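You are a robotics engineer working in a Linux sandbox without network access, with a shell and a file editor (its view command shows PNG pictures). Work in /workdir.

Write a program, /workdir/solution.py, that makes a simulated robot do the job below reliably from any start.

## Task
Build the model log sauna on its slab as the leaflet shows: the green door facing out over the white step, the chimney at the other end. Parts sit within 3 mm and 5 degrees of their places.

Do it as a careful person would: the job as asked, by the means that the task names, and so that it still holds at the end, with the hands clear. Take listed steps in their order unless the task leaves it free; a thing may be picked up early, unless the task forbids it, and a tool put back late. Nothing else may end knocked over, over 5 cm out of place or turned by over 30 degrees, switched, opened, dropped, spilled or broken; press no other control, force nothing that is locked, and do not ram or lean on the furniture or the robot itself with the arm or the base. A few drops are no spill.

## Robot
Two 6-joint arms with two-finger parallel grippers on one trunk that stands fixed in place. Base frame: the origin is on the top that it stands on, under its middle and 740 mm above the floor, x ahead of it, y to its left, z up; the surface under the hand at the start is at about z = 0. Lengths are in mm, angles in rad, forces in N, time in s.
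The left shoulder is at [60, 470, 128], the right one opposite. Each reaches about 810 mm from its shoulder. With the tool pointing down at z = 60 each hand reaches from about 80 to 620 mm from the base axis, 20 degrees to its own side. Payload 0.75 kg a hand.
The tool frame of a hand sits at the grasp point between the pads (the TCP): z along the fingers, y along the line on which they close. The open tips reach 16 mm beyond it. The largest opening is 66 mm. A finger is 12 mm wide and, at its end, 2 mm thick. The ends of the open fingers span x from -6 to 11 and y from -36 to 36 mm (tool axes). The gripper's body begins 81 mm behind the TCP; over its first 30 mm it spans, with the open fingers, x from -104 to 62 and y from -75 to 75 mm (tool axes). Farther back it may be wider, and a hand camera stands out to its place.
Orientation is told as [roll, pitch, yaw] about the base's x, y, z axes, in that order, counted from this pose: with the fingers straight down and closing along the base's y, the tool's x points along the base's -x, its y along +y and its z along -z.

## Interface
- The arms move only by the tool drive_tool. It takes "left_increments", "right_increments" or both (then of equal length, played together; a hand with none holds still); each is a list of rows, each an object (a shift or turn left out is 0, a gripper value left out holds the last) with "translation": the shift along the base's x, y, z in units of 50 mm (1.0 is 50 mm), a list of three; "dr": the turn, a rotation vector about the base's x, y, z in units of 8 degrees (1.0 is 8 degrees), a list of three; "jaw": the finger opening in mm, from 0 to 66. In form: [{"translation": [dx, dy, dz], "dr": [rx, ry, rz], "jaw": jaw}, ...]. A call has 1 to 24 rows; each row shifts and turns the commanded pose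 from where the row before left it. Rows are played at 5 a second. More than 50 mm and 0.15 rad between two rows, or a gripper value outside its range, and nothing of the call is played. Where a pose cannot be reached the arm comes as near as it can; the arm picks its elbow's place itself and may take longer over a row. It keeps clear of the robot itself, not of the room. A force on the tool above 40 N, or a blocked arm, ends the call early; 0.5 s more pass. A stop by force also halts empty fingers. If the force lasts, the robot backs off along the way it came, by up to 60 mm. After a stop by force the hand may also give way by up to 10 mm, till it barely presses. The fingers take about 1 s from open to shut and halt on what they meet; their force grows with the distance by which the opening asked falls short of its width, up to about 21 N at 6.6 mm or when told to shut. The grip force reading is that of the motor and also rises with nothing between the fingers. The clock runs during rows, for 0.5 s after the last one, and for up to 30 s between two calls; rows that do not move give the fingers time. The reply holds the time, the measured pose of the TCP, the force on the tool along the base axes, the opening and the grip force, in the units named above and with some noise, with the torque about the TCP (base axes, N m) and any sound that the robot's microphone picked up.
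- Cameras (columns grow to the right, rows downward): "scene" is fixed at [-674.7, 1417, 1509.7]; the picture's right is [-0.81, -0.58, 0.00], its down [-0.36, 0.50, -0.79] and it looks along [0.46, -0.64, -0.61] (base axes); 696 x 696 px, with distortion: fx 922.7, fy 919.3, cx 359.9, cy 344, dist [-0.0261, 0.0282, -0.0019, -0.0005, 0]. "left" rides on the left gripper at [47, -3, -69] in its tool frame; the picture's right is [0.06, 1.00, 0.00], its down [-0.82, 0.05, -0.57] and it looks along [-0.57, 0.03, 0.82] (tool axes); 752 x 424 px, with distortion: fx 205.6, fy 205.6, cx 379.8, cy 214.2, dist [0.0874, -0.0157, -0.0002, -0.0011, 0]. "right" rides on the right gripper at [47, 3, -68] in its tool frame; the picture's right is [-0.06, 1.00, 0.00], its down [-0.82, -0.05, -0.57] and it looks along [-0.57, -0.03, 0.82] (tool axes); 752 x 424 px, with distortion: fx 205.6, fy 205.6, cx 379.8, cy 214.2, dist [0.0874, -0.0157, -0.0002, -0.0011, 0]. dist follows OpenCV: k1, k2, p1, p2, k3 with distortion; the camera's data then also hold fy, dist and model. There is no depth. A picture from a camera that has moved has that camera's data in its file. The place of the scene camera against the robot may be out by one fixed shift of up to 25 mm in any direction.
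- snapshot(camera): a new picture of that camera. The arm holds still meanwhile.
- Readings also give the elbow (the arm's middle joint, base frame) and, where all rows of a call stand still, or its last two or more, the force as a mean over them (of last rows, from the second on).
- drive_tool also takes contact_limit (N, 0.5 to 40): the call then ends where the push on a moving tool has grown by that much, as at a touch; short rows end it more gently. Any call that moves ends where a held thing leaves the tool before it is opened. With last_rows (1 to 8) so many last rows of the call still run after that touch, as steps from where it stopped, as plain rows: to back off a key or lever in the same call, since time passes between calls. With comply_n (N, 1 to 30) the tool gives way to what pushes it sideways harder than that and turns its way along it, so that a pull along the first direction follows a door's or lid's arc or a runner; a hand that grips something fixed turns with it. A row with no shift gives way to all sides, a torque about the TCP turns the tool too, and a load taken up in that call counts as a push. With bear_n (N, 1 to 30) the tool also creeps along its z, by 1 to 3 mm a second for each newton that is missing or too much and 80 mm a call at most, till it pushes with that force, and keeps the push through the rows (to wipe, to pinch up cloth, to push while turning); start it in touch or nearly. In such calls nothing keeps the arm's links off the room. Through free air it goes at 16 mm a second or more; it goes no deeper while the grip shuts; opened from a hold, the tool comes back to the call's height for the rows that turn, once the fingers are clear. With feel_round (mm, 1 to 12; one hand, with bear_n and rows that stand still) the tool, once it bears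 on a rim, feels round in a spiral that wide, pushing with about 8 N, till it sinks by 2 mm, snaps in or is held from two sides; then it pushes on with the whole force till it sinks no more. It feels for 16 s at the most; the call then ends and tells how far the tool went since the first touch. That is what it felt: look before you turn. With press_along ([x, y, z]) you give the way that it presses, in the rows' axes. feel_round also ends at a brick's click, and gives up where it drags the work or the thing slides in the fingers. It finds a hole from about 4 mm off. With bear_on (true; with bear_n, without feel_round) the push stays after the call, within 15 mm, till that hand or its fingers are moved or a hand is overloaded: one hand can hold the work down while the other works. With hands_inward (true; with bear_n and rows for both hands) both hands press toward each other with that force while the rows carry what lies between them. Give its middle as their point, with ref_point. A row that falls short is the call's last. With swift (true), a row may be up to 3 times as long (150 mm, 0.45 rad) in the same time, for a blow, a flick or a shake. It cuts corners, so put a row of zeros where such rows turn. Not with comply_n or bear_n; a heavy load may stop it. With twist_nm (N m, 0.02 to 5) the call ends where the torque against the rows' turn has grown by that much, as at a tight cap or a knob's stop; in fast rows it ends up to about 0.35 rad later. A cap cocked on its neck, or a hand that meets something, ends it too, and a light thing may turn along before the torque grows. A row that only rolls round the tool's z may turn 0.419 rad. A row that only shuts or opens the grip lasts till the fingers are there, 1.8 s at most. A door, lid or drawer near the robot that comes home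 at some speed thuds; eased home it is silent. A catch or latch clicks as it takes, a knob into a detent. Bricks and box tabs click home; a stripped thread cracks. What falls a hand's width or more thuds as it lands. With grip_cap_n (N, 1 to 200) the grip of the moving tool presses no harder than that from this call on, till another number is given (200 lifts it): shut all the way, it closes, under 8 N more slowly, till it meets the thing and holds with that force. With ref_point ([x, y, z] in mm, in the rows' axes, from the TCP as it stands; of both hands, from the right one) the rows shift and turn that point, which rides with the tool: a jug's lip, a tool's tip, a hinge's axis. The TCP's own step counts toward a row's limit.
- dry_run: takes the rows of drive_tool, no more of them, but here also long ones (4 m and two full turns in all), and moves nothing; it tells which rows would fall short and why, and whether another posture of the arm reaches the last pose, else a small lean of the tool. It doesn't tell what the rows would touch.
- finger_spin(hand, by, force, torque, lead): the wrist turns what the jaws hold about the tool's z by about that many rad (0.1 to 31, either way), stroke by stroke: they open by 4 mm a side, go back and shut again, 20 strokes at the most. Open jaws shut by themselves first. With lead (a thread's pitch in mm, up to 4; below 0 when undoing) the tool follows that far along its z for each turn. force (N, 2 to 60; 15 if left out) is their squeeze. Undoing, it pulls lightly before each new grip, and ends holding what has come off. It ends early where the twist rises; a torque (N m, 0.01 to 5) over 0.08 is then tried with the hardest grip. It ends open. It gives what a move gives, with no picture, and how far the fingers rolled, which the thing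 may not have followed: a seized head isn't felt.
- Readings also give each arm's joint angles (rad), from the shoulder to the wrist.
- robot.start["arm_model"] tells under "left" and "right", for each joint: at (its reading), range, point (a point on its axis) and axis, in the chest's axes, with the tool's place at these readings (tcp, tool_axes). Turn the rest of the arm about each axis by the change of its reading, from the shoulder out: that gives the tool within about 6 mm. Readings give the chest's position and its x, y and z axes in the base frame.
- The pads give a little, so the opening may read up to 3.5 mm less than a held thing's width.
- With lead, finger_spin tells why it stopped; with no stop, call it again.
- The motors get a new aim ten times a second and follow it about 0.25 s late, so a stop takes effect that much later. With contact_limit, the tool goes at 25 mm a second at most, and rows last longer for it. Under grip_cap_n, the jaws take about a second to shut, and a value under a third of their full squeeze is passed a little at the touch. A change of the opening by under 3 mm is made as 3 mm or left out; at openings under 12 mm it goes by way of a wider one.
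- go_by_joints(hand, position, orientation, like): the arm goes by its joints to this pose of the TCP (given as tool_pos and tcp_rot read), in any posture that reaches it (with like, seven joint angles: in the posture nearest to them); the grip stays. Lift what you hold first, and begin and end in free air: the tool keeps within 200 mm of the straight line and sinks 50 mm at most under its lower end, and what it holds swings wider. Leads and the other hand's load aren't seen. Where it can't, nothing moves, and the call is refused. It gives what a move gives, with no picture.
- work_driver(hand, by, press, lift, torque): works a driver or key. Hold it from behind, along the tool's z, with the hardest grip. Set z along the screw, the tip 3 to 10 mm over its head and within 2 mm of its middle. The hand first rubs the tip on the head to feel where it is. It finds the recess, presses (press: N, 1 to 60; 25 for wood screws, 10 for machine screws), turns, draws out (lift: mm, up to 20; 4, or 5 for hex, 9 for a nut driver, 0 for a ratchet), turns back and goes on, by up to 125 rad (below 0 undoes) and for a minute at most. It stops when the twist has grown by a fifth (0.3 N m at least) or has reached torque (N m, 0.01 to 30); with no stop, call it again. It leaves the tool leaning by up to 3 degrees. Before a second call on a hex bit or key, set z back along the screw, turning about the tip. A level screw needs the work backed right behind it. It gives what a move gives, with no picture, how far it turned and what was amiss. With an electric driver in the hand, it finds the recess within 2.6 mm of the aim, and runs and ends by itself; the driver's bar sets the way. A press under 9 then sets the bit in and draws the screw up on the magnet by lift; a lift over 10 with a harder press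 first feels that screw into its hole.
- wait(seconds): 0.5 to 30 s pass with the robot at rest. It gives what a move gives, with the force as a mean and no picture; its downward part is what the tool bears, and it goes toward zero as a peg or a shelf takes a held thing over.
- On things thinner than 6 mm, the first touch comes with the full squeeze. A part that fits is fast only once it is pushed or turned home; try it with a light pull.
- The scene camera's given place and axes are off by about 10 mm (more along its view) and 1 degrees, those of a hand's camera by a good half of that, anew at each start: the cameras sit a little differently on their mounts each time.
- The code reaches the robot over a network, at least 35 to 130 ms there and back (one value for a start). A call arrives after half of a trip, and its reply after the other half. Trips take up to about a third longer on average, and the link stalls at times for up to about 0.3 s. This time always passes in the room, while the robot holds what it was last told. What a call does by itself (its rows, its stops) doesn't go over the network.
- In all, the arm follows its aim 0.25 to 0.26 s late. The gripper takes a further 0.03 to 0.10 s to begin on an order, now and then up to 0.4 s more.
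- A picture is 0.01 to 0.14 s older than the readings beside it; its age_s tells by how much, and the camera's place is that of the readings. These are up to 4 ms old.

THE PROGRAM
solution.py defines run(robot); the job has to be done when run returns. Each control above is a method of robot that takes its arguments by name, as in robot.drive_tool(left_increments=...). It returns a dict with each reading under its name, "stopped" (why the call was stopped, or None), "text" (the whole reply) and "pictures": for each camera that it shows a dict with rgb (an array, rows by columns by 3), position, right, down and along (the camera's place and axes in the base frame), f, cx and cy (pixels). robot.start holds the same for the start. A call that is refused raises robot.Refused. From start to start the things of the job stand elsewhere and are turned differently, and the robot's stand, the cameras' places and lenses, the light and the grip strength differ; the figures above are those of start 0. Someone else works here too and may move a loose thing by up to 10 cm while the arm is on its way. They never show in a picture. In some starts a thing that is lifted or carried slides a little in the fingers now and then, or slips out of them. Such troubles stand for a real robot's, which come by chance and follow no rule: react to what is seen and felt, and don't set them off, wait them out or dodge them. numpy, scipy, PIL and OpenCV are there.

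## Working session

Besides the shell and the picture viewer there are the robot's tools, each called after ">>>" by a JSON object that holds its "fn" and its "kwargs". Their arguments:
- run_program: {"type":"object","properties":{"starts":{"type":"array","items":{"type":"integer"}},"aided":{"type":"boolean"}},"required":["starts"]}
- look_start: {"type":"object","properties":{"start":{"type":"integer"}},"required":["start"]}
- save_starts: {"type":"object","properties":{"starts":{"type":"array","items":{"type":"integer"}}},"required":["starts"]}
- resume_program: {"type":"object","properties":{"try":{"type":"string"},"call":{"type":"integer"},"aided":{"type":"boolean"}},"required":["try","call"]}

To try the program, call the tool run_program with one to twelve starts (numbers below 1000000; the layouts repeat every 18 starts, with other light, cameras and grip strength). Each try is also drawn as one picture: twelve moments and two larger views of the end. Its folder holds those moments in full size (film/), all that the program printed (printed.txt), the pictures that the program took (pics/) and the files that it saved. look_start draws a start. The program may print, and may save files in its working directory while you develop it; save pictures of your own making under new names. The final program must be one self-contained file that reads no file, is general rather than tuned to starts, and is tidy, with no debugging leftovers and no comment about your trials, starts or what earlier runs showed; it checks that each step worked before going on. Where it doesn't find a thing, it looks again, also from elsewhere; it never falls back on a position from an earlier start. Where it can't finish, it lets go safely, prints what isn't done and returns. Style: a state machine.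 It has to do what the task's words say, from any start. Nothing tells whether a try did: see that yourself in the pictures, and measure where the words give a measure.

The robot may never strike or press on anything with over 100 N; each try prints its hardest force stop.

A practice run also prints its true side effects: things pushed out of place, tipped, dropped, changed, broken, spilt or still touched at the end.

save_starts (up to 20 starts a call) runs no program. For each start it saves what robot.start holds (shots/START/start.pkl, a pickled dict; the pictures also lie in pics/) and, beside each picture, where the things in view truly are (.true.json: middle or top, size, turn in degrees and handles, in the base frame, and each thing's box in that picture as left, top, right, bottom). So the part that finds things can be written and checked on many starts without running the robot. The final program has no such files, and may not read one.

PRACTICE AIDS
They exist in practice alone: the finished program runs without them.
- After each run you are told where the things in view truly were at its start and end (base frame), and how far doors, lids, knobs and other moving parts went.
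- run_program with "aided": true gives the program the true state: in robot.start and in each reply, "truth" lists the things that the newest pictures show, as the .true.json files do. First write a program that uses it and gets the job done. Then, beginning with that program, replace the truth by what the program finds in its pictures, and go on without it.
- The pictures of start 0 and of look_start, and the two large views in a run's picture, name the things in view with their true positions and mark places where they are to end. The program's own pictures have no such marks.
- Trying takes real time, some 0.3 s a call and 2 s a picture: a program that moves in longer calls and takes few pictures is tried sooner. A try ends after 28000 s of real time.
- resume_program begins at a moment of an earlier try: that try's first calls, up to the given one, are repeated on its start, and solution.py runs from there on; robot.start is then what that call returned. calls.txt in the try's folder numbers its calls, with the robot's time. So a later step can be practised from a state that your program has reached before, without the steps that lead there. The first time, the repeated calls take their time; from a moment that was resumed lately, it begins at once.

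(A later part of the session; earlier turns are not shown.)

```bash
cd /workdir && cat src/e_*.py src/f_*.py
```

```text
# ---------------------------------------------------------------- moving an arm

PLAY = np.array([4.5, 12, 6, 1.5, 1.5, 4]) / 1000      # how far each joint trails its command, rad
SCATTER = np.array([.7, 2, 3, 2.5, 2.5, 3]) / 1000     # how exactly it makes a small step, rad
SLIP = np.array([1.4, 2.5, 3.5, 4, 4, 4]) / 1000     # a joint that has moved this far is sliding, rad
SAG = 9.                                               # how far the tool hangs below its command, mm
OPEN = 66.


class Stopped(Exception):
    """A move ended early: the tool met something or lost what it held."""


def between(A, B, share):
    """The pose that lies this share of the straight way from A to B."""
    turn = pose(turn=share * rotvec(B @ inv(A)))[:3, :3]
    return pose(A[:3, 3] + share * (B[:3, 3] - A[:3, 3]), turn @ A[:3, :3])


def gap(A, B):
    """Shift and turn from A to B along the world's axes."""
    return np.r_[B[:3, 3] - A[:3, 3], rotvec(B @ inv(A))]


def raised(T, height):
    return pose((0, 0, height)) @ T


class Arm:
    """One arm. Poses are true poses in the world; the errors of its readings are learnt from pictures."""

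    def __init__(self, robot, side):
        self.robot, self.side, self.sign = robot, side, 1 if side == 'left' else -1
        self.chain = Chain(robot.start, side)
        self.aim = read_tool(robot.start, side)
        self.errors, self.lead = np.zeros(23), np.zeros(6)
        self.take(robot.start)

    def take(self, reply):
        self.q = self.chain.solve(read_tool(reply, self.side))
        self.width = reply[self.side + '_gripper_width']

    def ends(self):
        """The errors at the shoulder and at the tool."""
        shoulder = pose(self.chain.shoulder)
        return shoulder @ nudge(np.r_[self.errors[6:11], 0]) @ inv(shoulder), nudge(self.errors[11:17] + self.errors[17:])

    def tool(self, q=None):
        base, tip = self.ends()
        return base @ self.chain.tool((self.q if q is None else q) + self.errors[:6]) @ tip

    def sensitivity(self, q):
        """The tool's step, in its own frame, for a change of each error."""
        at_shoulder = adjoint(inv(self.tool(q)) @ pose(self.chain.shoulder))[:, :5]
        return np.hstack([self.chain.jacobian(q + self.errors[:6]), at_shoulder, np.eye(6), np.eye(6)])

    def joints(self, T):
        base, tip = self.ends()
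        return self.chain.solve(inv(base) @ T @ inv(tip)) - self.errors[:6]

    def slack(self, T):
        """Reach to spare at this pose, both for the true arm and for its command."""
        base, tip = self.ends()
        return min(self.chain.slack(inv(base) @ T @ inv(tip)), self.chain.slack(self.chain.tool(self.joints(T))))

    def overreach(self, T):
        """By how much (mm) a pose would have to come nearer to be reached with ease."""
        bend = self.chain.solve(raised(self.chain.tool(self.joints(T)), SAG))[4]
        return max(0, 5 - self.slack(T), 60 * (bend + 0.06 - self.chain.limits[4, 1]))

    def radius(self, T):
        return np.linalg.norm(T[:2, 3] - self.chain.shoulder[:2])

    def drawn_in(self, T, by):
        return pose(np.r_[unit(self.chain.shoulder[:2] - T[:2, 3]) * max(by, 0), 0]) @ T

    def within_reach(self, T):
        for _ in range(12):
            excess = self.overreach(T)
            if not excess:
                break
            T = self.drawn_in(T, excess + 2)
        return T

    def drive(self, aims, jaw=None, still=0, **options):
        """Plays commanded poses, cut into rows that the robot accepts."""
        rows, q, aimed = [], self.q, self.chain.solve(self.aim)
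        for A, B in zip([self.aim] + aims, aims):
            step = gap(A, B)
            count = int(max(np.linalg.norm(step[:3]) / 45, np.linalg.norm(step[3:]) / 0.14)) + 1
            rows += [dict(translation=(step[:3] / 50 / count).tolist(), dr=(step[3:] / np.radians(8) / count).tolist())] * count
        rows += [dict(translation=[0, 0, 0])] * still
        if jaw is not None:
            rows[0] = dict(rows[0], jaw=float(jaw))
        self.aim = aims[-1] if aims else self.aim
        for first in range(0, len(rows), 24):
            reply = self.robot.drive_tool(**{self.side + '_increments': rows[first:first + 24]}, **options)
            self.take(reply)
            if reply['stopped']:
                self.aim, self.lead = read_tool(reply, self.side), np.zeros(6)
                raise Stopped(reply['stopped'])
            if 'out of reach' in reply['text']:
                self.aim, self.lead = raised(read_tool(reply, self.side), SAG), np.zeros(6)
                return
        moved = self.q - q
        self.lead = self.lead + self.chain.solve(self.aim) - aimed - moved
        sliding = np.where(abs(moved) > 0.02, 1, np.sign(moved) == np.sign(self.lead)) * abs(moved) > SLIP
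        self.lead = np.where(sliding, np.sign(moved) * PLAY, self.lead)

    def travel(self, poses, **options):
        """A long, quick move; it ends within about a centimetre."""
        self.drive([raised(self.chain.tool(self.joints(T)), SAG) for T in poses], **options)
        self.lead = self.lead / 2
        self.must_be_near(poses[-1], 35)

    def must_be_near(self, T, distance):
        if np.linalg.norm(gap(self.tool(), T) * (1, 1, 1, 150, 150, 150)) > distance:
            raise Stopped('the arm did not get there')

    def aims_for(self, steps):
        """Commands for these joint steps from here; each begins by taking up the joints' play."""
        heading = np.sign(steps[-1])
        onward = heading * np.maximum(PLAY - heading * self.lead, np.where(abs(steps[-1]) < SLIP, SLIP / 2, 0))
        way = np.where(heading != 0, onward, self.lead.clip(-0.6 * PLAY, 0.6 * PLAY) - self.lead)
        return [self.chain.tool(self.chain.solve(self.aim) + way + step) for step in steps]

    def glide(self, T, stride=12., **options):
        """A short, straight move; it ends within a few millimetres."""
        here = self.tool()
        count = int(np.linalg.norm(gap(here, T)[:3]) / stride) + 1
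        self.drive(self.aims_for([self.joints(between(here, T, (k + 1) / count)) - self.q for k in range(count)]), **options)

    def settle(self, T, within, point=(0, 0, 0), tries=12):
        """Brings a point of the tool to its place in T, within (x, y, z, roll, pitch, yaw); tells whether it got there."""
        for _ in range(tries):
            self.must_be_near(T, 35)
            here = self.tool() @ pose(point)
            miss = gap(here, T @ pose(point)) / within
            if abs(miss).max() < 1:
                return True
            J = adjoint(pose(turn=here[:3, :3]) @ pose(-np.array(point))) @ self.chain.jacobian(self.q) / np.c_[within]
            self.drive(self.aims_for([self.best_step(J, miss)]))
        return False

    def best_step(self, J, miss):
        """Of the steps that would end within bounds, the one likely to leave the least miss; joints that are not needed stay still."""
        choices = []
        for used in list(itertools.product((False, True), repeat=6))[1:]:
            step, used = np.zeros(6), np.array(used)
            step[used] = np.linalg.lstsq(J[:, used], miss, rcond=None)[0]
            scatter = used * (SCATTER + 0.1 * (PLAY - np.sign(step) * self.lead).clip(0) + 0.03 * abs(step))
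            left = J @ step - miss
            choices.append((abs(left).max() > 0.85, (left ** 2).sum() + ((J * scatter) ** 2).sum(), step.tolist()))
        return np.array(min(choices)[2])

    def above(self, T, height):
        """The pose from which the shoulder alone lowers the tool by this height into T."""
        return self.tool(self.joints(T) - self.dip(T, height))

    def dip(self, T, height):
        return np.eye(6)[1] * height / self.radius(T)

    def lower(self, height):
        """Lowers the tool by the shoulder alone, so that the other joints stay where friction holds them."""
        count, sag = int(abs(height) / 4) + 1, self.chain.solve(self.aim) - self.q - self.lead
        self.drive(self.aims_for([self.dip(self.tool(), height * (k + 1) / count) for k in range(count)]))
        self.lead = self.chain.solve(self.aim) - self.q - sag

    def jaws(self, width):
        self.drive([], jaw=width, still=2)


# ---------------------------------------------------------------- what is known of the world

def spread(shift, lift, tilt, turn):
    """Standard deviations of a pose, from mm (level, up) and degrees (tilt, turn)."""
    return np.r_[shift, shift, lift, np.radians([tilt, tilt, turn])]


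ARM_SPREAD = np.r_[np.radians([1.2, .6, .8, 2.5, 2.5, 2.5]), 6, 6, 2, np.radians([.3, .3]), spread(1, 1.2, .25, .1)]
VIEW_SPREAD = spread(.6, .6, .2, .15)
MOUNT_SPREAD = np.r_[3.5, 3.5, 7, .007, .007, .007]
FITS = 0.46                                            # the least share of a thing's edges that must be found


class Camera:
    """A hand camera. Its true place on the gripper is found from the fingers' outline."""

    def __init__(self, robot, arm):
        picture = robot.start['pictures'][arm.side]
        U, _, V = np.linalg.svd(np.c_[picture['right'], picture['down'], picture['along']])
        self.robot, self.arm, self.lens, self.masks = robot, arm, Lens(picture), {}
        self.mount = inv(read_tool(robot.start, arm.side)) @ pose(picture['position'], U @ V)

    def calibrate(self, views):
        """Takes views at one opening: only the fingers are dark in nearly all of them."""
        red = np.percentile([view.rgb[..., 0] for view in views], 80, axis=0).astype(np.float32)
        red = cv2.resize(red, None, fx=3, fy=3, interpolation=cv2.INTER_CUBIC)
        dark = red < np.percentile(red, [15, 70]).mean() + 4
        distance = (distance_transform_edt(~dark) - distance_transform_edt(dark)) / 3
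        rim = np.vstack([np.linspace(*FINGER_RIM[edge], count + 2)[1:-1] for edge, count in (([1, 0], 12), ([1, 2], 5), ([3, 4], 12))])
        rim = np.vstack([(rim + (0, views[0].width / 2, 0)) * (1, s, 1) for s in (-1, 1)])

        def misses(step):
            pixels = self.lens.project(apply(inv(self.mount @ nudge(step * MOUNT_SPREAD)), rim))
            return np.r_[map_coordinates(distance, 3 * pixels.T[::-1] + 1, order=1, mode='nearest'), step]

        guesses = [np.r_[shift, 0, 0, 0] for shift in itertools.product(np.arange(-3.5, 3.6, 0.7), repeat=3)]
        best = least_squares(misses, min(guesses, key=lambda step: abs(misses(step)).clip(0, 8).sum()), loss='soft_l1')
        self.mount, self.masks = self.mount @ nudge(best.x * MOUNT_SPREAD), {}

    def clear(self, width):
        """1 where the fingers leave the view free."""
        width = 2 * int(width / 2)
        if width not in self.masks:
            fingers = [(shape, inv(self.mount) @ pose((0, s * width / 2, 0))) for shape, s in zip(FINGERS, (-1, 1))]
            free = np.isinf(cast(fingers, self.lens.rays.reshape(-1, 3))[0]).reshape(self.lens.rays.shape[:2])
            free = cv2.resize(free.astype(np.float32), tuple(self.lens.size)) > 0.5
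            self.masks[width] = cv2.erode(free.astype(np.float32), np.ones((5, 5)))
        return self.masks[width]

    def sight(self, tool, width, points):
        """How well points show from this tool pose, leaving other things aside: 1 for all of them from 100 mm."""
        points = apply(inv(tool @ self.mount), points)
        return (sample(self.clear(width), self.lens.project(points)) * 100 / np.linalg.norm(points, axis=1)).mean()

    def shoot(self):
        self.arm.take(self.robot.wait(seconds=0.5))
        return View(self, self.robot.snapshot(camera=self.arm.side)['pictures'][self.arm.side]['rgb'])


class View:
    """A picture with the state of the arm that took it."""

    def __init__(self, camera, rgb):
        self.camera, self.arm, self.lens = camera, camera.arm, camera.lens
        self.rgb, self.q, self.width = rgb, camera.arm.q, camera.arm.width

    def image(self):
        return self.rgb.astype(np.float32) + BLACK_LEVEL

    def clear(self):
        return self.camera.clear(self.width)

    def pose(self):
        return self.arm.tool(self.q) @ self.camera.mount

    def sight(self, points):
        return self.camera.sight(self.arm.tool(self.q), self.width, points)


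class Body:
    """A thing. Its pose is kept against its parent: the table (None), the slab or an arm."""

    def __init__(self, kind):
        self.parent = self.local = self.goal = None
        self.become(kind)

    def become(self, kind):
        self.kind, self.shape = kind, SHAPES[kind]
        return self

    def pose(self):
        if isinstance(self.parent, Arm):
            return self.parent.tool() @ self.local
        return self.parent.pose() @ self.local if self.parent else self.local


class Tally:
    """Edge points found and expected: those that fix a thing along x, along y and in turn, those of its mark, and all."""

    def __init__(self, sums):
        shares = sums[:, 0] / (sums[:, 1] + 1e-9)
        self.sums, self.score, self.mark, self.seen = sums, (shares[:3].min() + shares[4]) / 2, shares[3], sums[4, 1]


class World:
    """The poses of all things and the errors of both arms, with their joint covariance."""

    def __init__(self, arms):
        self.arms = arms
        self.slab, self.leaflet, self.probe = Body('slab'), Body('leaflet'), Body('long')
        self.parts = [Body(kind) for kind, count in KIT.items() for _ in range(count)]
        owners = arms + [self.slab, self.leaflet, self.probe] + self.parts
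        ends = np.cumsum([0] + [len(owner.errors) if owner in arms else 6 for owner in owners])
        self.rows = {owner: np.arange(a, b) for owner, a, b in zip(owners, ends, ends[1:])}
        self.cov = np.zeros((ends[-1], ends[-1]))
        for arm in arms:
            self.doubt(self.rows[arm][:-6], ARM_SPREAD)

    def known(self):
        return [body for body in [self.slab, self.leaflet, self.probe] + self.parts if body.local is not None]

    def doubt(self, rows, deviations):
        self.cov[rows], self.cov[:, rows] = 0, 0
        self.cov[rows, rows] = deviations ** 2

    def put(self, body, local, deviations, parent=None):
        body.parent, body.local = parent, local
        self.doubt(self.rows[body], deviations)

    def loosen(self, body, deviations):
        """Allows for a move of the thing, by so much along and about its parent's axes."""
        J = adjoint(inv(body.local)) * deviations
        self.cov[np.ix_(self.rows[body], self.rows[body])] += J @ J.T

    def deviations(self, body):
        return np.sqrt(self.cov[self.rows[body], self.rows[body]])

    def state(self):
        return [arm.errors for arm in self.arms], [(body, body.local) for body in self.known()], self.cov.copy()

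    def restore(self, state, step=None):
        """Goes back to a state, and on from there by a step."""
        step = np.zeros(len(self.cov)) if step is None else step
        for arm, errors in zip(self.arms, state[0]):
            arm.errors = errors + step[self.rows[arm]]
        for body, local in state[1]:
            body.local = local @ nudge(step[self.rows[body]])
        self.cov = state[2].copy()

    def trace(self, view, members):
        """The members' outline in a view, and the function that gives its slopes against the whole state."""
        eye = inv(view.pose())
        bodies = self.known()
        poses = [eye @ body.pose() for body in bodies]
        outline = Outline(view.lens, view.clear(), [(body.shape, T) for body, T in zip(bodies, poses)], [bodies.index(m) for m in members])
        outline.body = np.array(bodies, object)[outline.member]
        by_arm = adjoint(inv(view.camera.mount)) @ view.arm.sensitivity(view.q)

        def slopes():
            J, in_camera = np.zeros((len(outline.point), len(self.cov))), outline.slopes()
            for body in members:
                own = np.flatnonzero(outline.body == body)
                J[np.ix_(own, self.rows[body])] = in_camera[own] @ adjoint(eye @ body.pose())
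                if body.parent is self.slab:
                    J[np.ix_(own, self.rows[self.slab])] = in_camera[own] @ adjoint(eye @ self.slab.pose())
                if body.parent is not view.arm:
                    J[np.ix_(own, self.rows[view.arm])] = -in_camera[own] @ by_arm
            return J
        return outline, slopes

    def fit(self, view, members, widest=30.):
        """Updates all that is known from the members' edges in a view. Gives a tally for each of them."""
        view.arm.errors = np.r_[view.arm.errors[:-6], np.zeros(6)]
        self.doubt(self.rows[view.arm][-6:], VIEW_SPREAD)
        before, image, step = self.state(), view.image(), np.zeros(len(self.cov))
        share, rounds_left = 1., 2
        while rounds_left:
            outline, slopes = self.trace(view, members)
            J = slopes()
            reach = (share * np.minimum(2.5 * np.sqrt(((J @ self.cov) * J).sum(1).clip(0)), widest)).clip(2.5)
            outline.match(image, view.clear(), reach)
            J, scale = slopes(), np.maximum(0.7, reach / 3)
            weight = outline.weight / (scale ** 2 + outline.miss ** 2) / 6
            H = J.T @ (J * weight[:, None])
            after = np.linalg.solve(np.eye(len(H)) + self.cov @ H, self.cov)
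            step = after @ (H @ step - J.T @ (weight * outline.miss))
            self.restore(before, step)
            share, rounds_left = share * 0.65, rounds_left - (reach.max(initial=0) < 3)
        self.cov = (after + after.T) / 2
        self.outline = outline
        counts = np.c_[outline.weight * (abs(outline.miss) < 2), outline.worth]
        tallies = {}
        for body in members:
            own, marked = outline.body == body, (outline.material == MARKS.get(body.kind)).any(1)
            tallies[body] = Tally(np.c_[J[:, self.rows[body][[0, 1, 5]]] ** 2, own & marked, own].T @ counts)
        return tallies

    def check(self, view, members, needed=FITS, widest=30.):
        """Like fit, but learns nothing from members that do not fit; they are left out and returned."""
        state, strays = self.state(), []
        while members:
            tallies = self.fit(view, members, widest)
            worst = min(members, key=lambda body: tallies[body].score if tallies[body].seen > 15 else 1)
            if tallies[worst].seen <= 15 or tallies[worst].score >= needed:
                break
            self.restore(state)
            strays.append(worst)
            members = [body for body in members if body is not worst]
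        return strays
```

```bash
cd /workdir && cat src/g_*.py src/h_*.py
```

```text
# ---------------------------------------------------------------- finding things

CELL = 2.5
GRID = np.stack(np.meshgrid(np.arange(-60, 800, CELL), np.arange(-760, 760, CELL), indexing='ij'), -1)
ROBOT_FEET = [((x, s * 470), radius, height) for s in (-1, 1) for x, radius, height in ((60, 108, 25), (-50, 70, 70), (60, 60, 170))]
ROBOT_FEET.append(((0, 0), 55, 400))

# For each tint: the height at which it is sought, and the kinds that show it, with the turns (degrees) that look alike.
TINTS = dict(grey=(12, dict(leaflet=[0], slab=[0, 90, 180, 270], roof=[0, 90, 180, 270])),
             brick=(18, dict(chimney=[0, 30, 60])),
             wood=(12, dict(door=[0, 180], gable=[0], long=[0], short=[0])),
             pale=(12, dict(beam=[0])))
GUESSED = dict(leaflet=(15, .1, .2, 3), slab=(12, .1, .05, 3), roof=(8, .1, .2, 3), chimney=(5, .1, .2, 12))


def on_table(points):
    inside = (points[..., 0] > -50) & (points[..., 0] < 750) & (abs(points[..., 1]) < 720)
    for middle, radius, _ in ROBOT_FEET:
        inside &= np.linalg.norm(points[..., :2] - middle, axis=-1) > radius
    return inside


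def ramp(value, low, high):
    return ((value - low) / (high - low)).clip(0, 1)


def tinted(view, tint, scene):
    """How much each pixel shows a tint, judged against the table's colour; and which pixels the scene leaves unexplained."""
    eye, rays, size = view.pose(), view.lens.rays, tuple(view.lens.size)
    free = np.isinf(cast([(shape, inv(eye) @ T) for shape, T in scene], rays.reshape(-1, 3))[0]).reshape(rays.shape[:2])
    free = cv2.resize(free.astype(np.float32), size) * view.clear() > 0.9
    rays = rays @ eye[:3, :3].T
    table = on_table(eye[:3, 3] - rays * eye[2, 3] / np.minimum(rays[..., 2:], -1e-3)) & free[1::4, 1::4]
    if table.sum() < 200:
        return np.zeros(free.shape + (2,), np.float32)
    colour = np.log(cv2.GaussianBlur(view.image(), (0, 0), 0.8)) @ TO_COLOUR.T.astype(np.float32)
    light, red, yellow = np.moveaxis(colour - np.median(colour[1::4, 1::4][table], 0), -1, 0)
    red = red - 0.55 * yellow
    if tint == 'pale':
        value = ramp(light - cv2.GaussianBlur(light, (0, 0), 10), 0, 0.15) * ramp(abs(red), 0.1, 0.05) * ramp(yellow, -0.25, -0.18)
    else:
        value = dict(grey=ramp(yellow, -0.1, -0.2), brick=ramp(red, 0.24, 0.36),
                     wood=np.maximum(ramp(red, 0.04, 0.1), ramp(red, -0.1, -0.2)))[tint]
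    return np.dstack([value * free, free]).astype(np.float32)


def tint_map(views, tint, height, scene):
    """A top view of a tint in a level plane; steep and near views count most."""
    plane, total = np.dstack([GRID, np.full(GRID.shape[:2], height)]), np.zeros(GRID.shape[:2] + (2,))
    for view in views:
        eye = view.pose()
        points = apply(inv(eye), plane)
        weight = (300 * (eye[2, 3] - height) / (points ** 2).sum(-1)) ** 4
        total += sample(tinted(view, tint, scene), view.lens.project(points)) * weight[..., None]
    return (total[..., 0] + 4e-4) / (total[..., 1] + 1e-3) * on_table(GRID)


def stencil(shape, rest, yaw):
    """Weights that give 1 on a map that shows just the shape's footprint, and 0 on an even one."""
    corners = apply(rest, shape.points)
    low, high = corners[:, :2].min(0), corners[:, :2].max(0)
    apart = np.maximum(7, 0.05 * (high - low))
    count = int(np.linalg.norm(np.maximum(-low, high) + apart + 5) / CELL)
    cells = np.stack(np.meshgrid(*[np.arange(-count, count + 1) * CELL] * 2, indexing='ij'), -1) @ flat(0, 0, 0, yaw)[:2, :2]
    beyond = np.maximum(low - cells, cells - high)
    inside = ramp(beyond.max(-1), 0, -CELL)
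    rims = [ramp(abs(beyond[..., k] - apart[k]), 5, 2.5) * (beyond[..., 1 - k] < 0) for k in (0, 1)]
    return (inside / inside.sum() - sum(rim / rim.sum() for rim in rims) / 2).astype(np.float32)


def peaks(image, shape, rest, count):
    """The best matches of a shape on a map, as (response, pose)."""
    yaws = np.radians(np.arange(-90, 90, 5))
    responses = np.array([cv2.filter2D(image.astype(np.float32), -1, stencil(shape, rest, yaw), borderType=cv2.BORDER_CONSTANT)
                          for yaw in yaws])
    best, found = responses.max(0), []
    for _ in range(count):
        cell = np.unravel_index(best.argmax(), best.shape)
        found.append((best[cell], flat(*GRID[cell], 0, yaws[responses[:, cell[0], cell[1]].argmax()])))
        offset = (GRID - GRID[cell]) @ found[-1][1][:2, :2]
        best[(abs(offset) < np.maximum(0.4 * np.ptp(apply(rest, shape.points)[:, :2], axis=0), 20)).all(-1)] = 0
    return found


def try_pose(world, views, body, T):
    """Puts a thing at a guessed pose and fits it to the views that show it best."""
    world.put(body, T, spread(*GUESSED.get(body.kind, (4, .1, .2, 2.5))))
    best = sorted(views, key=lambda view: -view.sight(apply(T, body.shape.wires)))[:3]
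    return Tally(sum(world.fit(view, [body])[body].sums for view in best))


def resting(shape, turn):
    """The pose in which a shape, turned so, rests on the table with its middle over the origin."""
    corners = apply(pose(turn=turn), shape.points)
    return pose(-np.r_[(corners[:, :2].min(0) + corners[:, :2].max(0)) / 2, corners[:, 2].min()], turn)


def clash(shape, T, body):
    """Whether a shape at this pose would share its place with a thing."""
    D = inv(body.pose()) @ T
    return max(body.shape.depth(apply(D, shape.middle)), shape.depth(apply(inv(D), body.shape.middle))) > -2


def find(world, views, missing, needed=FITS):
    """Seeks the missing things in what the known things leave unexplained of the views, and enters those it finds."""
    for tint, (height, kinds) in TINTS.items():
        wanted = [body for body in missing if body.kind in kinds]
        if not wanted:
            continue
        image = tint_map(views, tint, height, [(body.shape, body.pose()) for body in world.known()])
        guesses, state = [], world.state()
        for kind in {body.kind for body in wanted} | ({'door'} & set(kinds)):
            probe = world.probe.become(kind)
            rest = resting(probe.shape, (0, 0, 0))
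            for response, T in peaks(image, probe.shape, rest, len(wanted) + 2):
                for turn in np.radians(kinds[kind]) if response > 0.25 else ():
                    tally = try_pose(world, views, probe, T @ flat(0, 0, 0, turn) @ rest)
                    if tally.score > needed and tally.seen > 20:
                        guesses.append((2 * tally.score + response + (tally.mark - 0.5) * (kind in MARKS), kind, probe.local))
                    probe.local = None
                    world.restore(state)
        for _, kind, T in sorted(guesses, key=lambda guess: -guess[0]):
            body = next((body for body in wanted if body.kind == kind and body.local is None), None)
            if body and not any(clash(body.shape, T, other) for other in world.known()):
                try_pose(world, views, body, T)


# ---------------------------------------------------------------- the leaflet's steps

class Goal:
    """A part's place in the slab's frame, where the step lies toward -y."""

    def __init__(self, kind, x, y, z, yaw=0):
        self.kind, self.place = kind, flat(x, y + DIM['house_y'], z, np.radians(yaw))


COURSES = [[Goal('long', -55, 0, 30, 90), Goal('long', 55, 0, 30, 90)],
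           [Goal('door', 0, -70, 42), Goal('short', 0, 70, 42)],
           [Goal('long', -55, 0, 54, 90), Goal('long', 55, 0, 54, 90)],
           [Goal('door', 0, -70, 66), Goal('short', 0, 70, 66)],
           [Goal('long', -55, 0, 78, 90), Goal('long', 55, 0, 78, 90)],
           [Goal('gable', 0, -70, 78.3), Goal('gable', 0, 70, 78.3)],
           [Goal('beam', 0, 0, 126, 90)],
           [Goal('roof', 0, 0, 89.6)],
           [Goal('chimney', 0, 52, 144.2)]]
LEVEL = {goal: level for level, course in enumerate(COURSES) for goal in course}
TURNS = dict(long=2, short=2, door=1, gable=2, beam=2, roof=1, chimney=4)                  # how many turns look alike
SINKS = dict(long=5.7, short=5.7, door=5.7, gable=5.7, beam=12., roof=10., chimney=12.5)   # how far a part sinks into its seat


def alike(kind, T):
    """The poses that look the same as T for a kind of part."""
    return [T @ flat(0, 0, 0, 2 * np.pi * k / TURNS[kind]) for k in range(TURNS[kind])]


def seated(shape, seat, T):
    """Whether a part at this pose is down in a seat."""
    points = 0.7 * np.array(box(*zip(shape.low, shape.high)))
    return abs(apply(T, points) - apply(seat, points)).max() < 2.9


# ---------------------------------------------------------------- grips and room

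PAD = np.array([3., 0, 8])                             # the middle of the pads, in the tool's frame
JAW_ROOM = 18.                                         # how much wider than a part the jaws open
HOVER = 40.                                            # the height over a grip or a seat at which the tool arrives
BODY = np.array(box(np.linspace(-40, 62, 7), np.linspace(-75, 75, 9), (-81, -130))
                + box((-104, -85, -60), np.linspace(-35, 35, 5), (-81, -130)) + box((-45, 0, 45), (-45, 0, 45), (-170, -210))
                + box([64], (-21, 0, 21), [-57]) + box([77], (-21, 0, 21), [-76]))


def fingers(width):
    """Points on the fingers at an opening, in the tool's frame."""
    points = np.linspace(box((-2, 3, 8), (0, 1.5), [15.7]), box((-26, -2, 22), (6, 31), [-50]), 16).reshape(-1, 3)
    return np.vstack([(points + (0, width / 2, 0)) * (1, s, 1) for s in (-1, 1)])


class Grip:
    """A way to hold a shape: the pads close along the y of a frame on it, and the tool leans about that line."""

    def __init__(self, shape, frame, lean, cost):
        left, right = (100 - shape.cast(apply(frame, (0, 100 * s, 0)), -s * frame[None, :3, 1])[0][0] for s in (-1, 1))
        self.width, self.opening = left + right, min(left + right + JAW_ROOM, OPEN)
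        self.frame = frame @ pose((0, (right - left) / 2, 0))
        self.pose = self.frame @ pose(turn=(0, lean, 0)) @ DOWN @ pose(-PAD)
        self.cost, self.fingers = cost + (lean / 0.5) ** 2, fingers(self.opening)
        self.possible = shape.depth(apply(self.pose, fingers(self.width))).max() < 0.5 and shape.depth(apply(self.pose, BODY)).max() < -8

    def rolled(self, angle):
        """The tool's pose on the part, leaning sideways; the part lines up with the pads as it is lifted."""
        return self.frame @ pose(turn=(angle, 0, 0)) @ inv(self.frame) @ self.pose


def grips_of(kind, height, offsets, turns=((0, 0), (180, 0)), lever=30):
    """Grips at a height, at offsets along the part and at turns (degrees, with their cost)."""
    frames = [(flat(0, 0, height, np.radians(turn)) @ pose((offset, 0, 0)), cost + (offset / lever) ** 2)
              for turn, cost in turns for offset in offsets]
    grips = [Grip(SHAPES[kind], frame, lean, cost) for frame, cost in frames for lean in np.radians(np.arange(-45, 46, 7.5))]
    return [grip for grip in grips if grip.possible]


ALONG = (-30, -15, 0, 15, 30)
GRIPS = dict(long=grips_of('long', 0.5, ALONG), short=grips_of('short', 0.5, ALONG), door=grips_of('door', 0.5, (-31, -8, 0, 8, 31)),
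             gable=grips_of('gable', 33, ALONG), beam=grips_of('beam', 3, ALONG),
             roof=grips_of('roof', 62, (-24, -12, 0, 12, 24), ((90, 1), (270, 0)), 15),
             chimney=grips_of('chimney', 25, [0], [(turn, 0) for turn in (0, 90, 180, 270)]))


class Relief:
    """How high things reach over each cell of the table."""

    def __init__(self, scene):
        field = np.where((GRID[..., 0] > 790) | (abs(GRID[..., 1]) > 690), 400., 0)
        for middle, radius, height in ROBOT_FEET:
            field[np.linalg.norm(GRID - middle, axis=-1) < radius] = height
        sky = np.array([0, 0, 1e6])
        for shape, T in scene:
            corners = apply(T, shape.points)[:, :2]
            under = ((GRID > corners.min(0)) & (GRID < corners.max(0))).all(-1)
            rays = np.c_[GRID[under], np.zeros(under.sum())] - sky
            field[under] = np.maximum(field[under], sky[2] * (1 - shape.cast(apply(inv(T), sky), rays @ T[:3, :3])[0]))
        self.field, self.widened = field.astype(np.float32), {}

    def around(self, points, margin):
        """The greatest height within a margin around each point."""
        if margin not in self.widened:
            size = 2 * round(margin / CELL) + 1
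            self.widened[margin] = cv2.dilate(self.field, cv2.getStructuringElement(cv2.MORPH_ELLIPSE, (size, size)))
        cells = ((points[:, :2] - GRID[0, 0]) / CELL).round().astype(int).clip(0, np.array(GRID.shape[:2]) - 1)
        return self.widened[margin][cells[:, 0], cells[:, 1]]

    def room(self, points, margin):
        return (points[:, 2] - self.around(points, margin)).min()


def effort(arm, tool, grip, relief):
    """The cost of coming down to a tool pose with a grip's opening; infinite where it cannot be done."""
    if arm.chain.slack(tool) < -20:
        return np.inf
    tips, body = apply(tool, grip.fingers), apply(tool, BODY)
    if relief.room(tips, 2.5) < 1 or relief.room(body, 7.5) < 7:
        return np.inf
    slack, q = arm.slack(raised(tool, HOVER)), arm.joints(raised(tool, HOVER / 2))
    if slack < 6 or (q < arm.chain.limits[:, 0] + 0.08).any() or (q > arm.chain.limits[:, 1] - 0.08).any():
        return np.inf
    return (25 / slack) ** 2 + (relief.room(tips, 5) < 1) + 2 * (relief.room(body, 15) < 15)


def way(arm, corners, points, relief):
    """The cost and the poses of a way past some corners. The joints turn evenly, and the tool rises where its points come near something."""
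    path = [corners[0]]
    for A, B in zip(corners, corners[1:]):
        q, turn = arm.joints(A), arm.joints(B) - arm.joints(A)
        count = int(np.ceil(max(abs(turn).max() / 0.055, np.linalg.norm(gap(A, B)[:3]) / 14) - 1e-3))
        path += [arm.tool(q + turn * (k + 1) / count) for k in range(count)]
    path, index = np.array(path), np.arange(len(path))
    path[:, 2, 3] = np.linspace(corners[0][2, 3], corners[-1][2, 3], len(path))
    margins, low = (2.5 + 5 * np.minimum(index, index[::-1])).clip(0, 12.5), path[:, 2, 3].copy()
    lift = np.array([max(0, 15 - relief.room(apply(T, points), margin)) for T, margin in zip(path, margins)])
    path[:, 2, 3] += (lift - 10 * (abs(index - index[:, None]) - 1).clip(0)).max(1)
    cost = len(path) + (path[:, 2, 3] - low).max() / 4 + 3 * max(map(arm.overreach, path[1:-1]), default=0)
    return cost, [arm.within_reach(T) for T in [*path[:-1:2], path[-1]]]


def route(arm, target, points, relief):
    """Poses on the way to a target: the direct way, or one that swings round nearer to the shoulder."""
    here = arm.tool()
    best = way(arm, [here, target], points, relief)
    for radius in (480, 420, 360, 300) if best[0] > 2 * len(best[1]) + 10 else ():
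        corners = [arm.drawn_in(T, arm.radius(T) - radius) for T in (here, target)]
        best = min(best, way(arm, [here, *corners, target], points, relief), key=lambda choice: choice[0])
    return best[1] + [target]


# ---------------------------------------------------------------- choosing the next move

# The pick is the tool's pose on the part. The place is in the slab's frame if there is a goal, else on the table.
Job = namedtuple('Job', 'cost arm part grip pick goal place')
Hold = namedtuple('Hold', 'cost arm grip pose')
EASY, DETOUR = 4.5, 2.                                 # a cost that is always accepted, and the extra cost of a move by way of the table
SPOTS = np.array(list(itertools.product(range(140, 581, 40), range(-520, 521, 40))))


def cheapest(choices):
    return min((choice for choice in choices if choice and np.isfinite(choice.cost)), key=lambda choice: choice.cost, default=None)


class Planner:
    def __init__(self, world):
        self.world, self.foreseen = world, {}

    def open_goals(self):
        return [goal for goal in LEVEL if all(part.goal is not goal for part in self.world.parts)]

    def loose(self, kind=None):
        return [part for part in self.world.parts if part.local is not None and not part.goal and kind in (None, part.kind)]

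    def relief(self, without=None):
        return Relief([(body.shape, body.pose()) for body in self.world.known() if body is not without])

    def future(self, goal):
        """The relief as it will be when a goal's turn comes."""
        world, later = self.world, {other.kind for other in LEVEL if LEVEL[other] >= LEVEL[goal]}
        staying = [body for body in world.known() if body.kind in later | {'slab', 'leaflet'}]
        built = [(SHAPES[other.kind], world.slab.pose() @ other.place) for other in LEVEL if LEVEL[other] < LEVEL[goal]]
        return Relief([(body.shape, body.pose()) for body in staying] + built)

    def pick(self, arm, T, grip, relief):
        """The best way to take a part at this pose with this grip."""
        straight = Hold(effort(arm, T @ grip.pose, grip, relief), arm, grip, grip.pose)
        if not -50 < arm.chain.slack(T @ grip.pose) < 35:
            return straight
        poses = [(grip.rolled(angle), 1 + 100 * angle ** 2) for angle in (-0.22, -0.12, 0.12, 0.22)]
        return min([straight] + [Hold(cost + effort(arm, T @ G, grip, relief), arm, grip, G) for G, cost in poses], key=lambda hold: hold.cost)

    def picks(self, part, relief):
        holds = [self.pick(arm, part.pose(), grip, relief) for arm in self.world.arms for grip in GRIPS[part.kind]]
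        return sorted((hold for hold in holds if np.isfinite(hold.cost)), key=lambda hold: hold.cost + hold.grip.cost)

    def seatings(self, goal, relief):
        """The ways to hold a part at its goal, the best first."""
        holds = [Hold(grip.cost + effort(arm, T @ grip.pose, grip, relief), arm, grip, T)
                 for T in alike(goal.kind, self.world.slab.pose() @ goal.place) for arm in self.world.arms for grip in GRIPS[goal.kind]]
        return sorted((hold for hold in holds if np.isfinite(hold.cost)), key=lambda hold: hold.cost)

    def straight(self, parts, goal, relief):
        """The best way to take one of the parts to a goal in one move."""
        best = None
        for cost, arm, grip, T in self.seatings(goal, relief):
            for part in parts if not best or cost < best.cost else ():
                pick = self.pick(arm, part.pose(), grip, relief)
                swing = abs(arm.joints(part.pose() @ pick.pose) - arm.joints(T @ grip.pose)).sum()
                best = cheapest([best, Job(cost + 0.7 * pick.cost + 0.25 * swing, arm, part, grip, pick.pose, goal, inv(self.world.slab.pose()) @ T)])
        return best

    def spots(self, part, reliefs):
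        """Free places on the table for a part, the nearest first."""
        rest = resting(part.shape, (0, 0, 0))
        for spot in SPOTS[np.linalg.norm(SPOTS - part.pose()[:2, 3], axis=1).argsort()]:
            for yaw in np.radians(np.arange(0, 360, 30)):
                T = flat(*spot, 0, yaw) @ rest
                if all(relief.around(apply(T, part.shape.wires), 35).max() < 1 for relief in reliefs):
                    yield T

    def staged(self, part, relief):
        """The best way to set a part down on the table where it will be easy to take to its goal."""
        goal = next(goal for goal in self.open_goals() if goal.kind == part.kind)
        later, jobs = self.future(goal), []
        picks, seatings = self.picks(part, relief)[:24], self.seatings(goal, later)[:12]
        for T in self.spots(part, (relief, later)) if picks else ():
            onward = min((cost + 0.7 * effort(arm, T @ grip.pose, grip, later) for cost, arm, grip, _ in seatings), default=np.inf)
            if np.isfinite(onward):
                jobs.append(cheapest(Job(DETOUR + onward + 0.5 * (grip.cost + cost + effort(arm, T @ grip.pose, grip, relief)),
                                         arm, part, grip, G, None, T) for cost, arm, grip, G in picks))
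            if sum(job is not None for job in jobs) > 60:
                break
        return cheapest(jobs)

    def cleared(self, part, relief):
        """The best way to move aside a neighbour that keeps the fingers from a part."""
        near = [other for other in self.loose() if other is not part and np.linalg.norm(gap(other.pose(), part.pose())[:2]) < 200]
        return cheapest(self.staged(other, relief) for other in near if self.picks(part, self.relief(without=other)))

    def early(self, goal, relief):
        """A move that takes the part for a late goal out of where the growing house would hem it in."""
        for part in self.loose(goal.kind):
            if np.linalg.norm(self.foreseen.get(part, np.inf) - part.pose()[:3, 3]) > 10:
                self.foreseen[part] = part.pose()[:3, 3]
                job = self.straight([part], goal, self.future(goal))
                if not job or job.cost > EASY:
                    job = cheapest([job, self.staged(part, relief)])
                    return job if job and not job.goal else None

    def put_down(self, job):
        """The job changed so that its part, which is in the hand, is set down on the table."""
        relief = self.relief(without=job.part)
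        jobs = (job._replace(cost=effort(job.arm, raised(T, 4) @ inv(job.part.local), job.grip, relief), goal=None, place=T)
                for T in self.spots(job.part, [relief]))
        return cheapest(itertools.islice((job for job in jobs if np.isfinite(job.cost)), 30))

    def seat(self, goal, place):
        """Where a part comes to rest at a goal: it follows most of what the parts below it are off."""
        below = [part for part in self.world.parts if part.goal and LEVEL[part.goal] == LEVEL[goal] - 1]
        off = np.mean([gap(part.goal.place, part.local)[:3] for part in below] or [np.zeros(3)], axis=0)
        return pose(off * (0.8, 0.8, 0)) @ place

    def on_slab(self, part):
        points = apply(inv(self.world.slab.pose()) @ part.pose(), part.shape.wires)
        return (abs(points[:, :2]) < self.world.slab.shape.high[:2]).all(1).any()

    def due(self):
        """The open goals of the leaflet's present step."""
        goals = self.open_goals()
        return [goal for goal in goals if LEVEL[goal] == LEVEL[goals[0]]]

    def next_job(self):
        relief, now = self.relief(), self.due()
        for part in sorted(filter(self.on_slab, self.loose()), key=lambda part: -apply(part.pose(), part.shape.middle)[2]):
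            around = self.relief(without=part)
            job = cheapest(self.straight([part], goal, around) for goal in now if goal.kind == part.kind) or self.staged(part, around)
            if job:
                return job
        for goal in self.open_goals()[len(now):]:
            job = KIT[goal.kind] == 1 and self.early(goal, relief)
            if job:
                return job
        job = cheapest(self.straight(self.loose(goal.kind), goal, relief) for goal in now)
        if job and job.cost < EASY:
            return job
        parts = {part for goal in now for part in self.loose(goal.kind)}
        return cheapest([job] + [self.staged(part, relief) for part in parts]) or cheapest(self.cleared(part, relief) for part in parts)
```

```bash
cd /workdir && cat src/i_*.py
```

```text
# ---------------------------------------------------------------- the state machine

def looking(x, y, z, yaw=0, pitch=0):
    return flat(x, y, z, np.radians(yaw)) @ pose(turn=(0, -np.radians(pitch), 0)) @ DOWN


# Where the left hand goes to see its half of the table (x, y, z, yaw, pitch), and where it waits; the right hand mirrors it.
SURVEY = np.array([(260, 40, 260, 0, 0), (290, 90, 170, -90, 0), (260, 0, 170, 90, 0), (400, 110, 220, 0, 0), (500, 260, 250, 0, 0),
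                   (540, 470, 260, 0, 10), (350, 360, 270, 0, 0), (330, 520, 260, -90, 0), (190, 400, 260, 0, -10), (140, 200, 260, 0, -10)])
ELSEWHERE = np.array([20, 30, -30, 40, 5])             # how a further look differs from these
PARKED = (230, 470, 250, 0, 0)
ON_TABLE = spread(3, .1, .2, 1.5)                      # how far a part may lie from where it was last seen
NEAR_SEAT, PERCHED, SEATED = spread(1.5, 1.5, 1.5, 1), spread(5, 3, 3, 3), spread(.8, .3, .3, .4)
IN_HAND = np.r_[1.5, .5, 1.5, np.radians([1, 2, .7])]  # how far it may have shifted in the fingers, in the tool's frame
SLID = np.r_[8, 1, 5, np.radians([2, 10, 2])]
ALIGNED = np.array([.7, .7, 1.8, .025, .025, .008])
SURE = 0.68                                            # the share of a part's edges that leaves no doubt
TRIES = 10                                             # setbacks allowed for one part


def mirrored(arm, view):
    return looking(*view * np.array([1, arm.sign, 1, arm.sign, 1]))


class Builder:
    """Each state does one step, checks it and returns the next state."""

    def __init__(self, robot):
        self.robot, self.arms = robot, [Arm(robot, side) for side in ('left', 'right')]
        self.cameras = {arm: Camera(robot, arm) for arm in self.arms}
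        self.world = World(self.arms)
        self.planner = Planner(self.world)
        self.arm, self.job, self.lost = self.arms[0], None, {}
        self.setbacks, self.sweeps, self.trim = 0, 0, np.zeros(3)

    def run(self):
        state = self.survey
        while state:
            try:
                state = state()
            except (Stopped, self.robot.Refused):
                state = self.setback(self.recover)

    def setback(self, state):
        """Counts a step that went wrong. The state comes next, unless too many did."""
        self.setbacks += 1
        return state if self.setbacks <= TRIES + 4 else self.finish

    # ---- moving

    def held(self):
        return next((part for part in self.world.parts if part.parent is self.arm), None)

    def go(self, target, jaw=None):
        arm, part = self.arm, self.held()
        points = np.vstack([BODY, fingers(max(arm.width, jaw or 0))] + ([apply(part.local, part.shape.wires)] if part else []))
        arm.travel(route(arm, target, points, self.planner.relief(without=part)), jaw=jaw, still=1)

    def use(self, arm):
        """Changes to an arm; the other one gets out of its way."""
        if arm is not self.arm:
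            self.go(mirrored(self.arm, PARKED))
            self.arm = arm

    def place(self):
        """Where the job's part is to come to rest."""
        job = self.job
        return self.world.slab.pose() @ pose(self.trim) @ self.planner.seat(job.goal, job.place) if job.goal else job.place

    def height(self):
        return gap(self.place(), self.job.part.pose())[2]

    # ---- looking

    def shoot_from(self, target):
        target = self.arm.within_reach(target)
        room = self.planner.relief().room(apply(target, np.vstack([BODY, fingers(OPEN)])), 15)
        self.go(self.arm.within_reach(raised(target, max(0, 25 - room))), OPEN)
        return self.cameras[self.arm].shoot()

    def sweep(self, arm):
        """Views of an arm's half of the table; every other sweep takes them from elsewhere."""
        self.use(arm)
        return [self.shoot_from(mirrored(arm, view + self.sweeps % 2 * ELSEWHERE)) for view in SURVEY]

    def look_around(self, point, slant, turns):
        """Views of a point from 260 mm, at a slant and from several sides (degrees)."""
        if point[1] * self.arm.sign < -110:
            self.use(next(arm for arm in self.arms if arm is not self.arm))
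        shoulder, views = self.arm.chain.shoulder[:2], []
        way = unit(point[:2] - shoulder)
        x, y = shoulder + way * max(np.linalg.norm(point[:2] - shoulder), 210)
        for heading in np.degrees(np.arctan2(way[1], way[0])) + np.array(turns):
            eye = apply(looking(x, y, point[2], heading, slant), (0, 0, -260))
            views.append(self.shoot_from(looking(*eye, heading, slant - 12) @ pose(-self.cameras[self.arm].mount[:3, 3])))
        return views

    def visible(self, view, bodies, least=0.05):
        return [body for body in bodies if body.local is not None and view.sight(apply(body.pose(), body.shape.wires)) > least]

    def house(self):
        return [self.world.slab] + [part for part in self.world.parts if part.goal]

    def missing(self):
        return [part for part in self.world.parts if part.local is None]

    def forget(self, part):
        self.lost[part] = part.pose()
        part.parent = part.local = part.goal = None

    def review(self, view):
        """Fits all that a view shows well, and forgets loose parts that are not there any more."""
        loose = self.visible(view, self.planner.loose(), 0.25)
        for part in loose:
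            self.world.loosen(part, ON_TABLE / (3 if part.parent else 1))
        for body in self.world.check(view, self.visible(view, self.house(), 0.15) + loose):
            if body in loose:
                self.forget(body)

    def measure(self, part, views):
        """Fits a part together with the house; gives its tally and how much of the house showed."""
        sums, shown = 0, 0
        for view in views:
            tallies = self.world.fit(view, self.visible(view, [body for body in self.house() if body is not part]) + [part])
            sums, shown = sums + tallies.pop(part).sums, shown + sum(tally.sums[4, 0] for tally in tallies.values())
        return Tally(sums), shown

    def locate(self, part, views, guesses):
        """Fits a part from guesses (pose, deviations, parent), the likeliest first, and keeps the best fit. Tells whether there was one."""
        world, fits = self.world, []
        part.local = None
        state = world.state()
        for T, deviations, parent in guesses:
            world.put(part, T, deviations, parent)
            tally, _ = self.measure(part, views)
            fits.append(((tally.score - 0.02 * len(fits)) * (tally.seen > 20), parent, world.state()))
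            part.local = None
            world.restore(state)
        score, parent, best = max(fits, key=lambda fit: fit[0], default=(0, None, None))
        if score > FITS:
            part.parent = parent
            world.restore(best)
        return score > FITS

    def near_seats(self, part):
        """Guesses for a part that lies in a seat which is due, or on top of it."""
        seats = [self.planner.seat(goal, goal.place) for goal in self.planner.due() if goal.kind == part.kind]
        return [(raised(seat, height), deviations, self.world.slab)
                for height, deviations in ((0, NEAR_SEAT), (5, PERCHED)) for seat in seats]

    def build_in(self, part, views):
        """Counts a part as built in if it lies in a seat which is due, and tells whether it does."""
        for goal in self.planner.due() if part.parent is self.world.slab else ():
            for seat in alike(goal.kind, self.planner.seat(goal, goal.place)):
                if goal.kind == part.kind and seated(part.shape, seat, part.local):
                    self.world.put(part, seat, SEATED, self.world.slab)
                    self.measure(part, views)
                    part.goal, self.setbacks, self.trim = goal, 0, np.zeros(3)
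                    return True
        return False

    def identify(self, views):
        """Seeks the missing parts in views: where they were, at their seats, and anywhere on the table."""
        for view in views:
            self.review(view)
        for part in self.missing():
            was = [(T, ON_TABLE, None) for other, T in self.lost.items() if other is part and apply(T, part.shape.points)[:, 2].min() < 3]
            if self.locate(part, views, was + self.near_seats(part)):
                self.build_in(part, views)
        find(self.world, views, self.missing())

    def audit(self, views):
        """Forgets the parts of the house that the views do not bear out; those above them count as loose again."""
        built = self.house()[1:]
        tallies = [self.world.fit(view, self.house()) for view in views]
        for part in built:
            tally = Tally(sum(tally[part].sums for tally in tallies))
            if part.goal and tally.seen > 80 and tally.score < 0.35:
                for other in built:
                    if other.goal and LEVEL[other.goal] > LEVEL[part.goal]:
                        other.goal = None
                self.forget(part)

    def watch_load(self):
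        """Takes a picture to learn how the held part lies against the hand and the house; tells whether it was seen."""
        world, part, view = self.world, self.held(), self.cameras[self.arm].shoot()
        if self.hand_empty():
            return False
        state, fits = world.state(), []
        for doubt in (IN_HAND, SLID):
            world.restore(state)
            world.loosen(part, doubt)
            fits.append((self.measure(part, [view])[0].score - 0.05 * len(fits), world.state()))
            if fits[0][0] > 0.75:
                break
        score, best = max(fits, key=lambda fit: fit[0])
        world.restore(best if score > FITS else state)
        return score > FITS

    def hand_empty(self):
        return self.arm.width < self.job.grip.width - 5

    # ---- states

    def survey(self):
        """Looks over the whole table, learns the arms' errors from the slab and finds the parts."""
        world, views = self.world, []
        for self.arm in self.arms:
            self.go(mirrored(self.arm, PARKED))
        for arm in self.arms:
            own = self.sweep(arm)
            if not self.sweeps:
                self.cameras[arm].calibrate(own)
            views += own
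        self.sweeps += 1
        for view in views:
            if world.slab.local is None:
                find(world, [view], [world.slab], 0.8)
        if world.slab.local is None:
            self.setbacks += 3
            return self.setback(self.survey)
        for view in views:
            world.check(view, [world.slab], 0.7, 40)
        find(world, views, [world.leaflet] + world.parts)
        for arm in self.arms:
            world.doubt(world.rows[arm][:-6], ARM_SPREAD / 3)
        for body in world.known():
            world.loosen(body, ON_TABLE)
        for view in views:
            world.check(view, self.visible(view, [world.slab] + world.parts, 0.15))
        find(world, views, [body for body in [world.leaflet] + world.parts if body.local is None])
        return self.rummage if self.missing() else self.choose

    def choose(self):
        """Picks the next move."""
        if self.world.slab.local is None:
            return self.survey
        if not self.planner.open_goals() or self.setbacks > TRIES:
            return self.finish
        if self.lost:
            return self.search
        self.job = self.planner.next_job()
        if self.job:
            return self.approach
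        self.setbacks += 3
        return self.rummage

    def search(self):
        """Looks for a lost part from around where it was last seen. If that was over the house, checks the house too."""
        part, T = next(iter(self.lost.items()))
        point = apply(T, part.shape.middle)
        over_house = np.linalg.norm(gap(T, self.world.slab.pose())[:2]) < 150
        point[2] = self.planner.relief().around(point[None], 50)[0] if over_house else 12
        views = self.look_around(point, 22, (0, -65, 65))
        self.identify(views)
        self.lost = {other: T for other, T in self.lost.items() if other.local is None and other is not part}
        if part.local is None and not part.goal:
            return self.setback(self.rummage)
        if over_house:
            self.audit(views)
        return self.setback(self.choose)

    def rummage(self):
        """Looks over the whole table again."""
        views = [view for arm in self.arms for view in self.sweep(arm)]
        self.sweeps += 1
        self.identify(views)
        self.lost = {}
        return self.choose

    def approach(self):
        """Goes over the part and makes sure that it still lies there."""
        job = self.job
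        before = job.part.pose()
        self.use(job.arm)
        self.go(raised(before @ job.pick, HOVER), job.grip.opening)
        self.review(self.cameras[self.arm].shoot())
        if self.lost:
            return self.search
        return self.grip if np.linalg.norm(gap(before, job.part.pose())[:3]) < 10 else self.setback(self.choose)

    def grip(self):
        """Comes down on the part and shuts the fingers; their opening tells whether they have it."""
        arm, job = self.arm, self.job
        target = job.part.pose() @ job.pick
        arm.glide(target)
        if gap(target, arm.tool())[2] > 7:
            return self.setback(self.recover)
        arm.settle(target, np.array([1.5, 1.5, 1.5, .03, .03, .03]), PAD, tries=4)
        arm.jaws(0)
        if self.hand_empty() or arm.width > job.grip.width + 3:
            arm.jaws(job.grip.opening)
            return self.setback(self.recover)
        slip = (inv(job.grip.frame) @ inv(job.part.pose()) @ arm.tool() @ pose(PAD))[:3, 3] * (1, 0, 1)
        self.world.put(job.part, inv(pose(job.grip.frame[:3, :3] @ slip) @ job.grip.pose), np.zeros(6), arm)
        self.world.loosen(job.part, IN_HAND)
        return self.lift

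    def lift(self):
        self.arm.glide(raised(self.arm.tool(), HOVER))
        return self.carry if self.watch_load() else self.setback(self.recover)

    def carry(self):
        self.go(self.arm.within_reach(raised(self.place() @ inv(self.job.part.local), HOVER)))
        return self.align

    def align(self):
        """Brings the part to just over its seat, till a picture shows it there."""
        arm, job, part = self.arm, self.job, self.job.part
        sink, within = (SINKS[part.kind], ALIGNED) if job.goal else (3, 3 * ALIGNED)
        for _ in range(4):
            if not self.watch_load() and (job.goal or self.hand_empty()):
                return self.setback(self.recover)
            tool = self.place() @ inv(part.local)
            slid = np.linalg.norm(step_of(part.local @ job.grip.pose) * (1, 1, 1, 80, 80, 80)) > 6
            if job.goal and slid and np.isinf(effort(arm, tool, job.grip, self.planner.relief(without=part))):
                return self.setback(self.set_aside)
            target = arm.above(raised(tool, sink - 1), 4.5)
            miss = gap(part.pose(), target @ part.local)
            if (abs(miss) < 1.3 * within).all():
                break
            if np.linalg.norm(miss * (1, 1, 1, 100, 100, 100)) > 8:
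                arm.glide(raised(target, 2))
            arm.settle(target, within, part.local[:3, 3])
        return self.seat

    def seat(self):
        """Lowers the part till it is at its height or rests on something, without pressing on it."""
        arm, part = self.arm, self.job.part
        arm.lower(self.height())
        if self.height() > 1:
            arm.lower(min(self.height(), 3))
        if self.job.goal and self.height() > SINKS[part.kind] - 1 and self.setbacks % 3 < 2:
            arm.glide(raised(arm.tool(), 8))
            return self.setback(self.align)
        return self.release

    def release(self):
        arm, job, world = self.arm, self.job, self.world
        if job.goal:
            world.put(job.part, self.planner.seat(job.goal, job.place), NEAR_SEAT, world.slab)
        else:
            world.put(job.part, job.place, ON_TABLE)
        arm.jaws(job.grip.opening)
        arm.glide(raised(arm.tool(), HOVER))
        return self.verify

    def verify(self):
        """Looks whether the part has come to rest in its place; in doubt, also from the sides."""
        job, part, views = self.job, self.job.part, [self.cameras[self.arm].shoot()]
        if not job.goal:
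            self.review(views[0])
            return self.choose
        seat, state = part.local, self.world.state()
        tally, shown = self.measure(part, views)
        if tally.score > SURE and shown > 25 and self.build_in(part, views):
            return self.choose
        self.world.restore(state)
        views = self.look_around(part.pose()[:3, 3], 38, (-45, 45)) + views
        guesses = [(seat, NEAR_SEAT, part.parent), (raised(seat, 5), PERCHED, part.parent)]
        if not self.locate(part, views, guesses):
            part.parent, part.local = self.world.slab, seat
            self.forget(part)
        elif self.build_in(part, views):
            return self.choose
        else:
            self.trim = self.trim - gap(seat, part.local)[:3].clip(-4, 4) * (0.5, 0.5, 0)
        return self.setback(self.choose)

    def set_aside(self):
        """Changes the job so that the held part goes onto the table, where it can be taken anew."""
        self.job = self.planner.put_down(self.job) or self.job
        return self.carry

    def recover(self):
        """After a stop or a failed check: finds out whether the part is still in the hand, and backs off upward."""
        arm, part = self.arm, self.held()
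        arm.take(self.robot.wait(seconds=1))
        if part and self.hand_empty():
            self.forget(part)
        arm.glide(arm.within_reach(raised(arm.tool(), 25)))
        if not self.held():
            return self.choose
        return self.set_aside if self.setbacks >= 4 and self.job.goal else self.carry

    def finish(self):
        """Lets go of what is still held, takes the hands away and tells what is not done."""
        if self.held():
            with suppress(Stopped, self.robot.Refused):
                self.arm.drive([raised(self.arm.aim, -self.height() - 10)], contact_limit=5)
            self.forget(self.held())
            with suppress(Stopped, self.robot.Refused):
                self.arm.jaws(self.job.grip.opening)
                self.arm.glide(raised(self.arm.tool(), HOVER))
        for self.arm in self.arms:
            with suppress(Stopped, self.robot.Refused):
                self.go(mirrored(self.arm, PARKED))
        missing = [goal.kind for goal in self.planner.open_goals()]
        print('Not placed: ' + ', '.join(missing) if missing else 'The sauna is built.')


def run(robot):
    Builder(robot).run()
```

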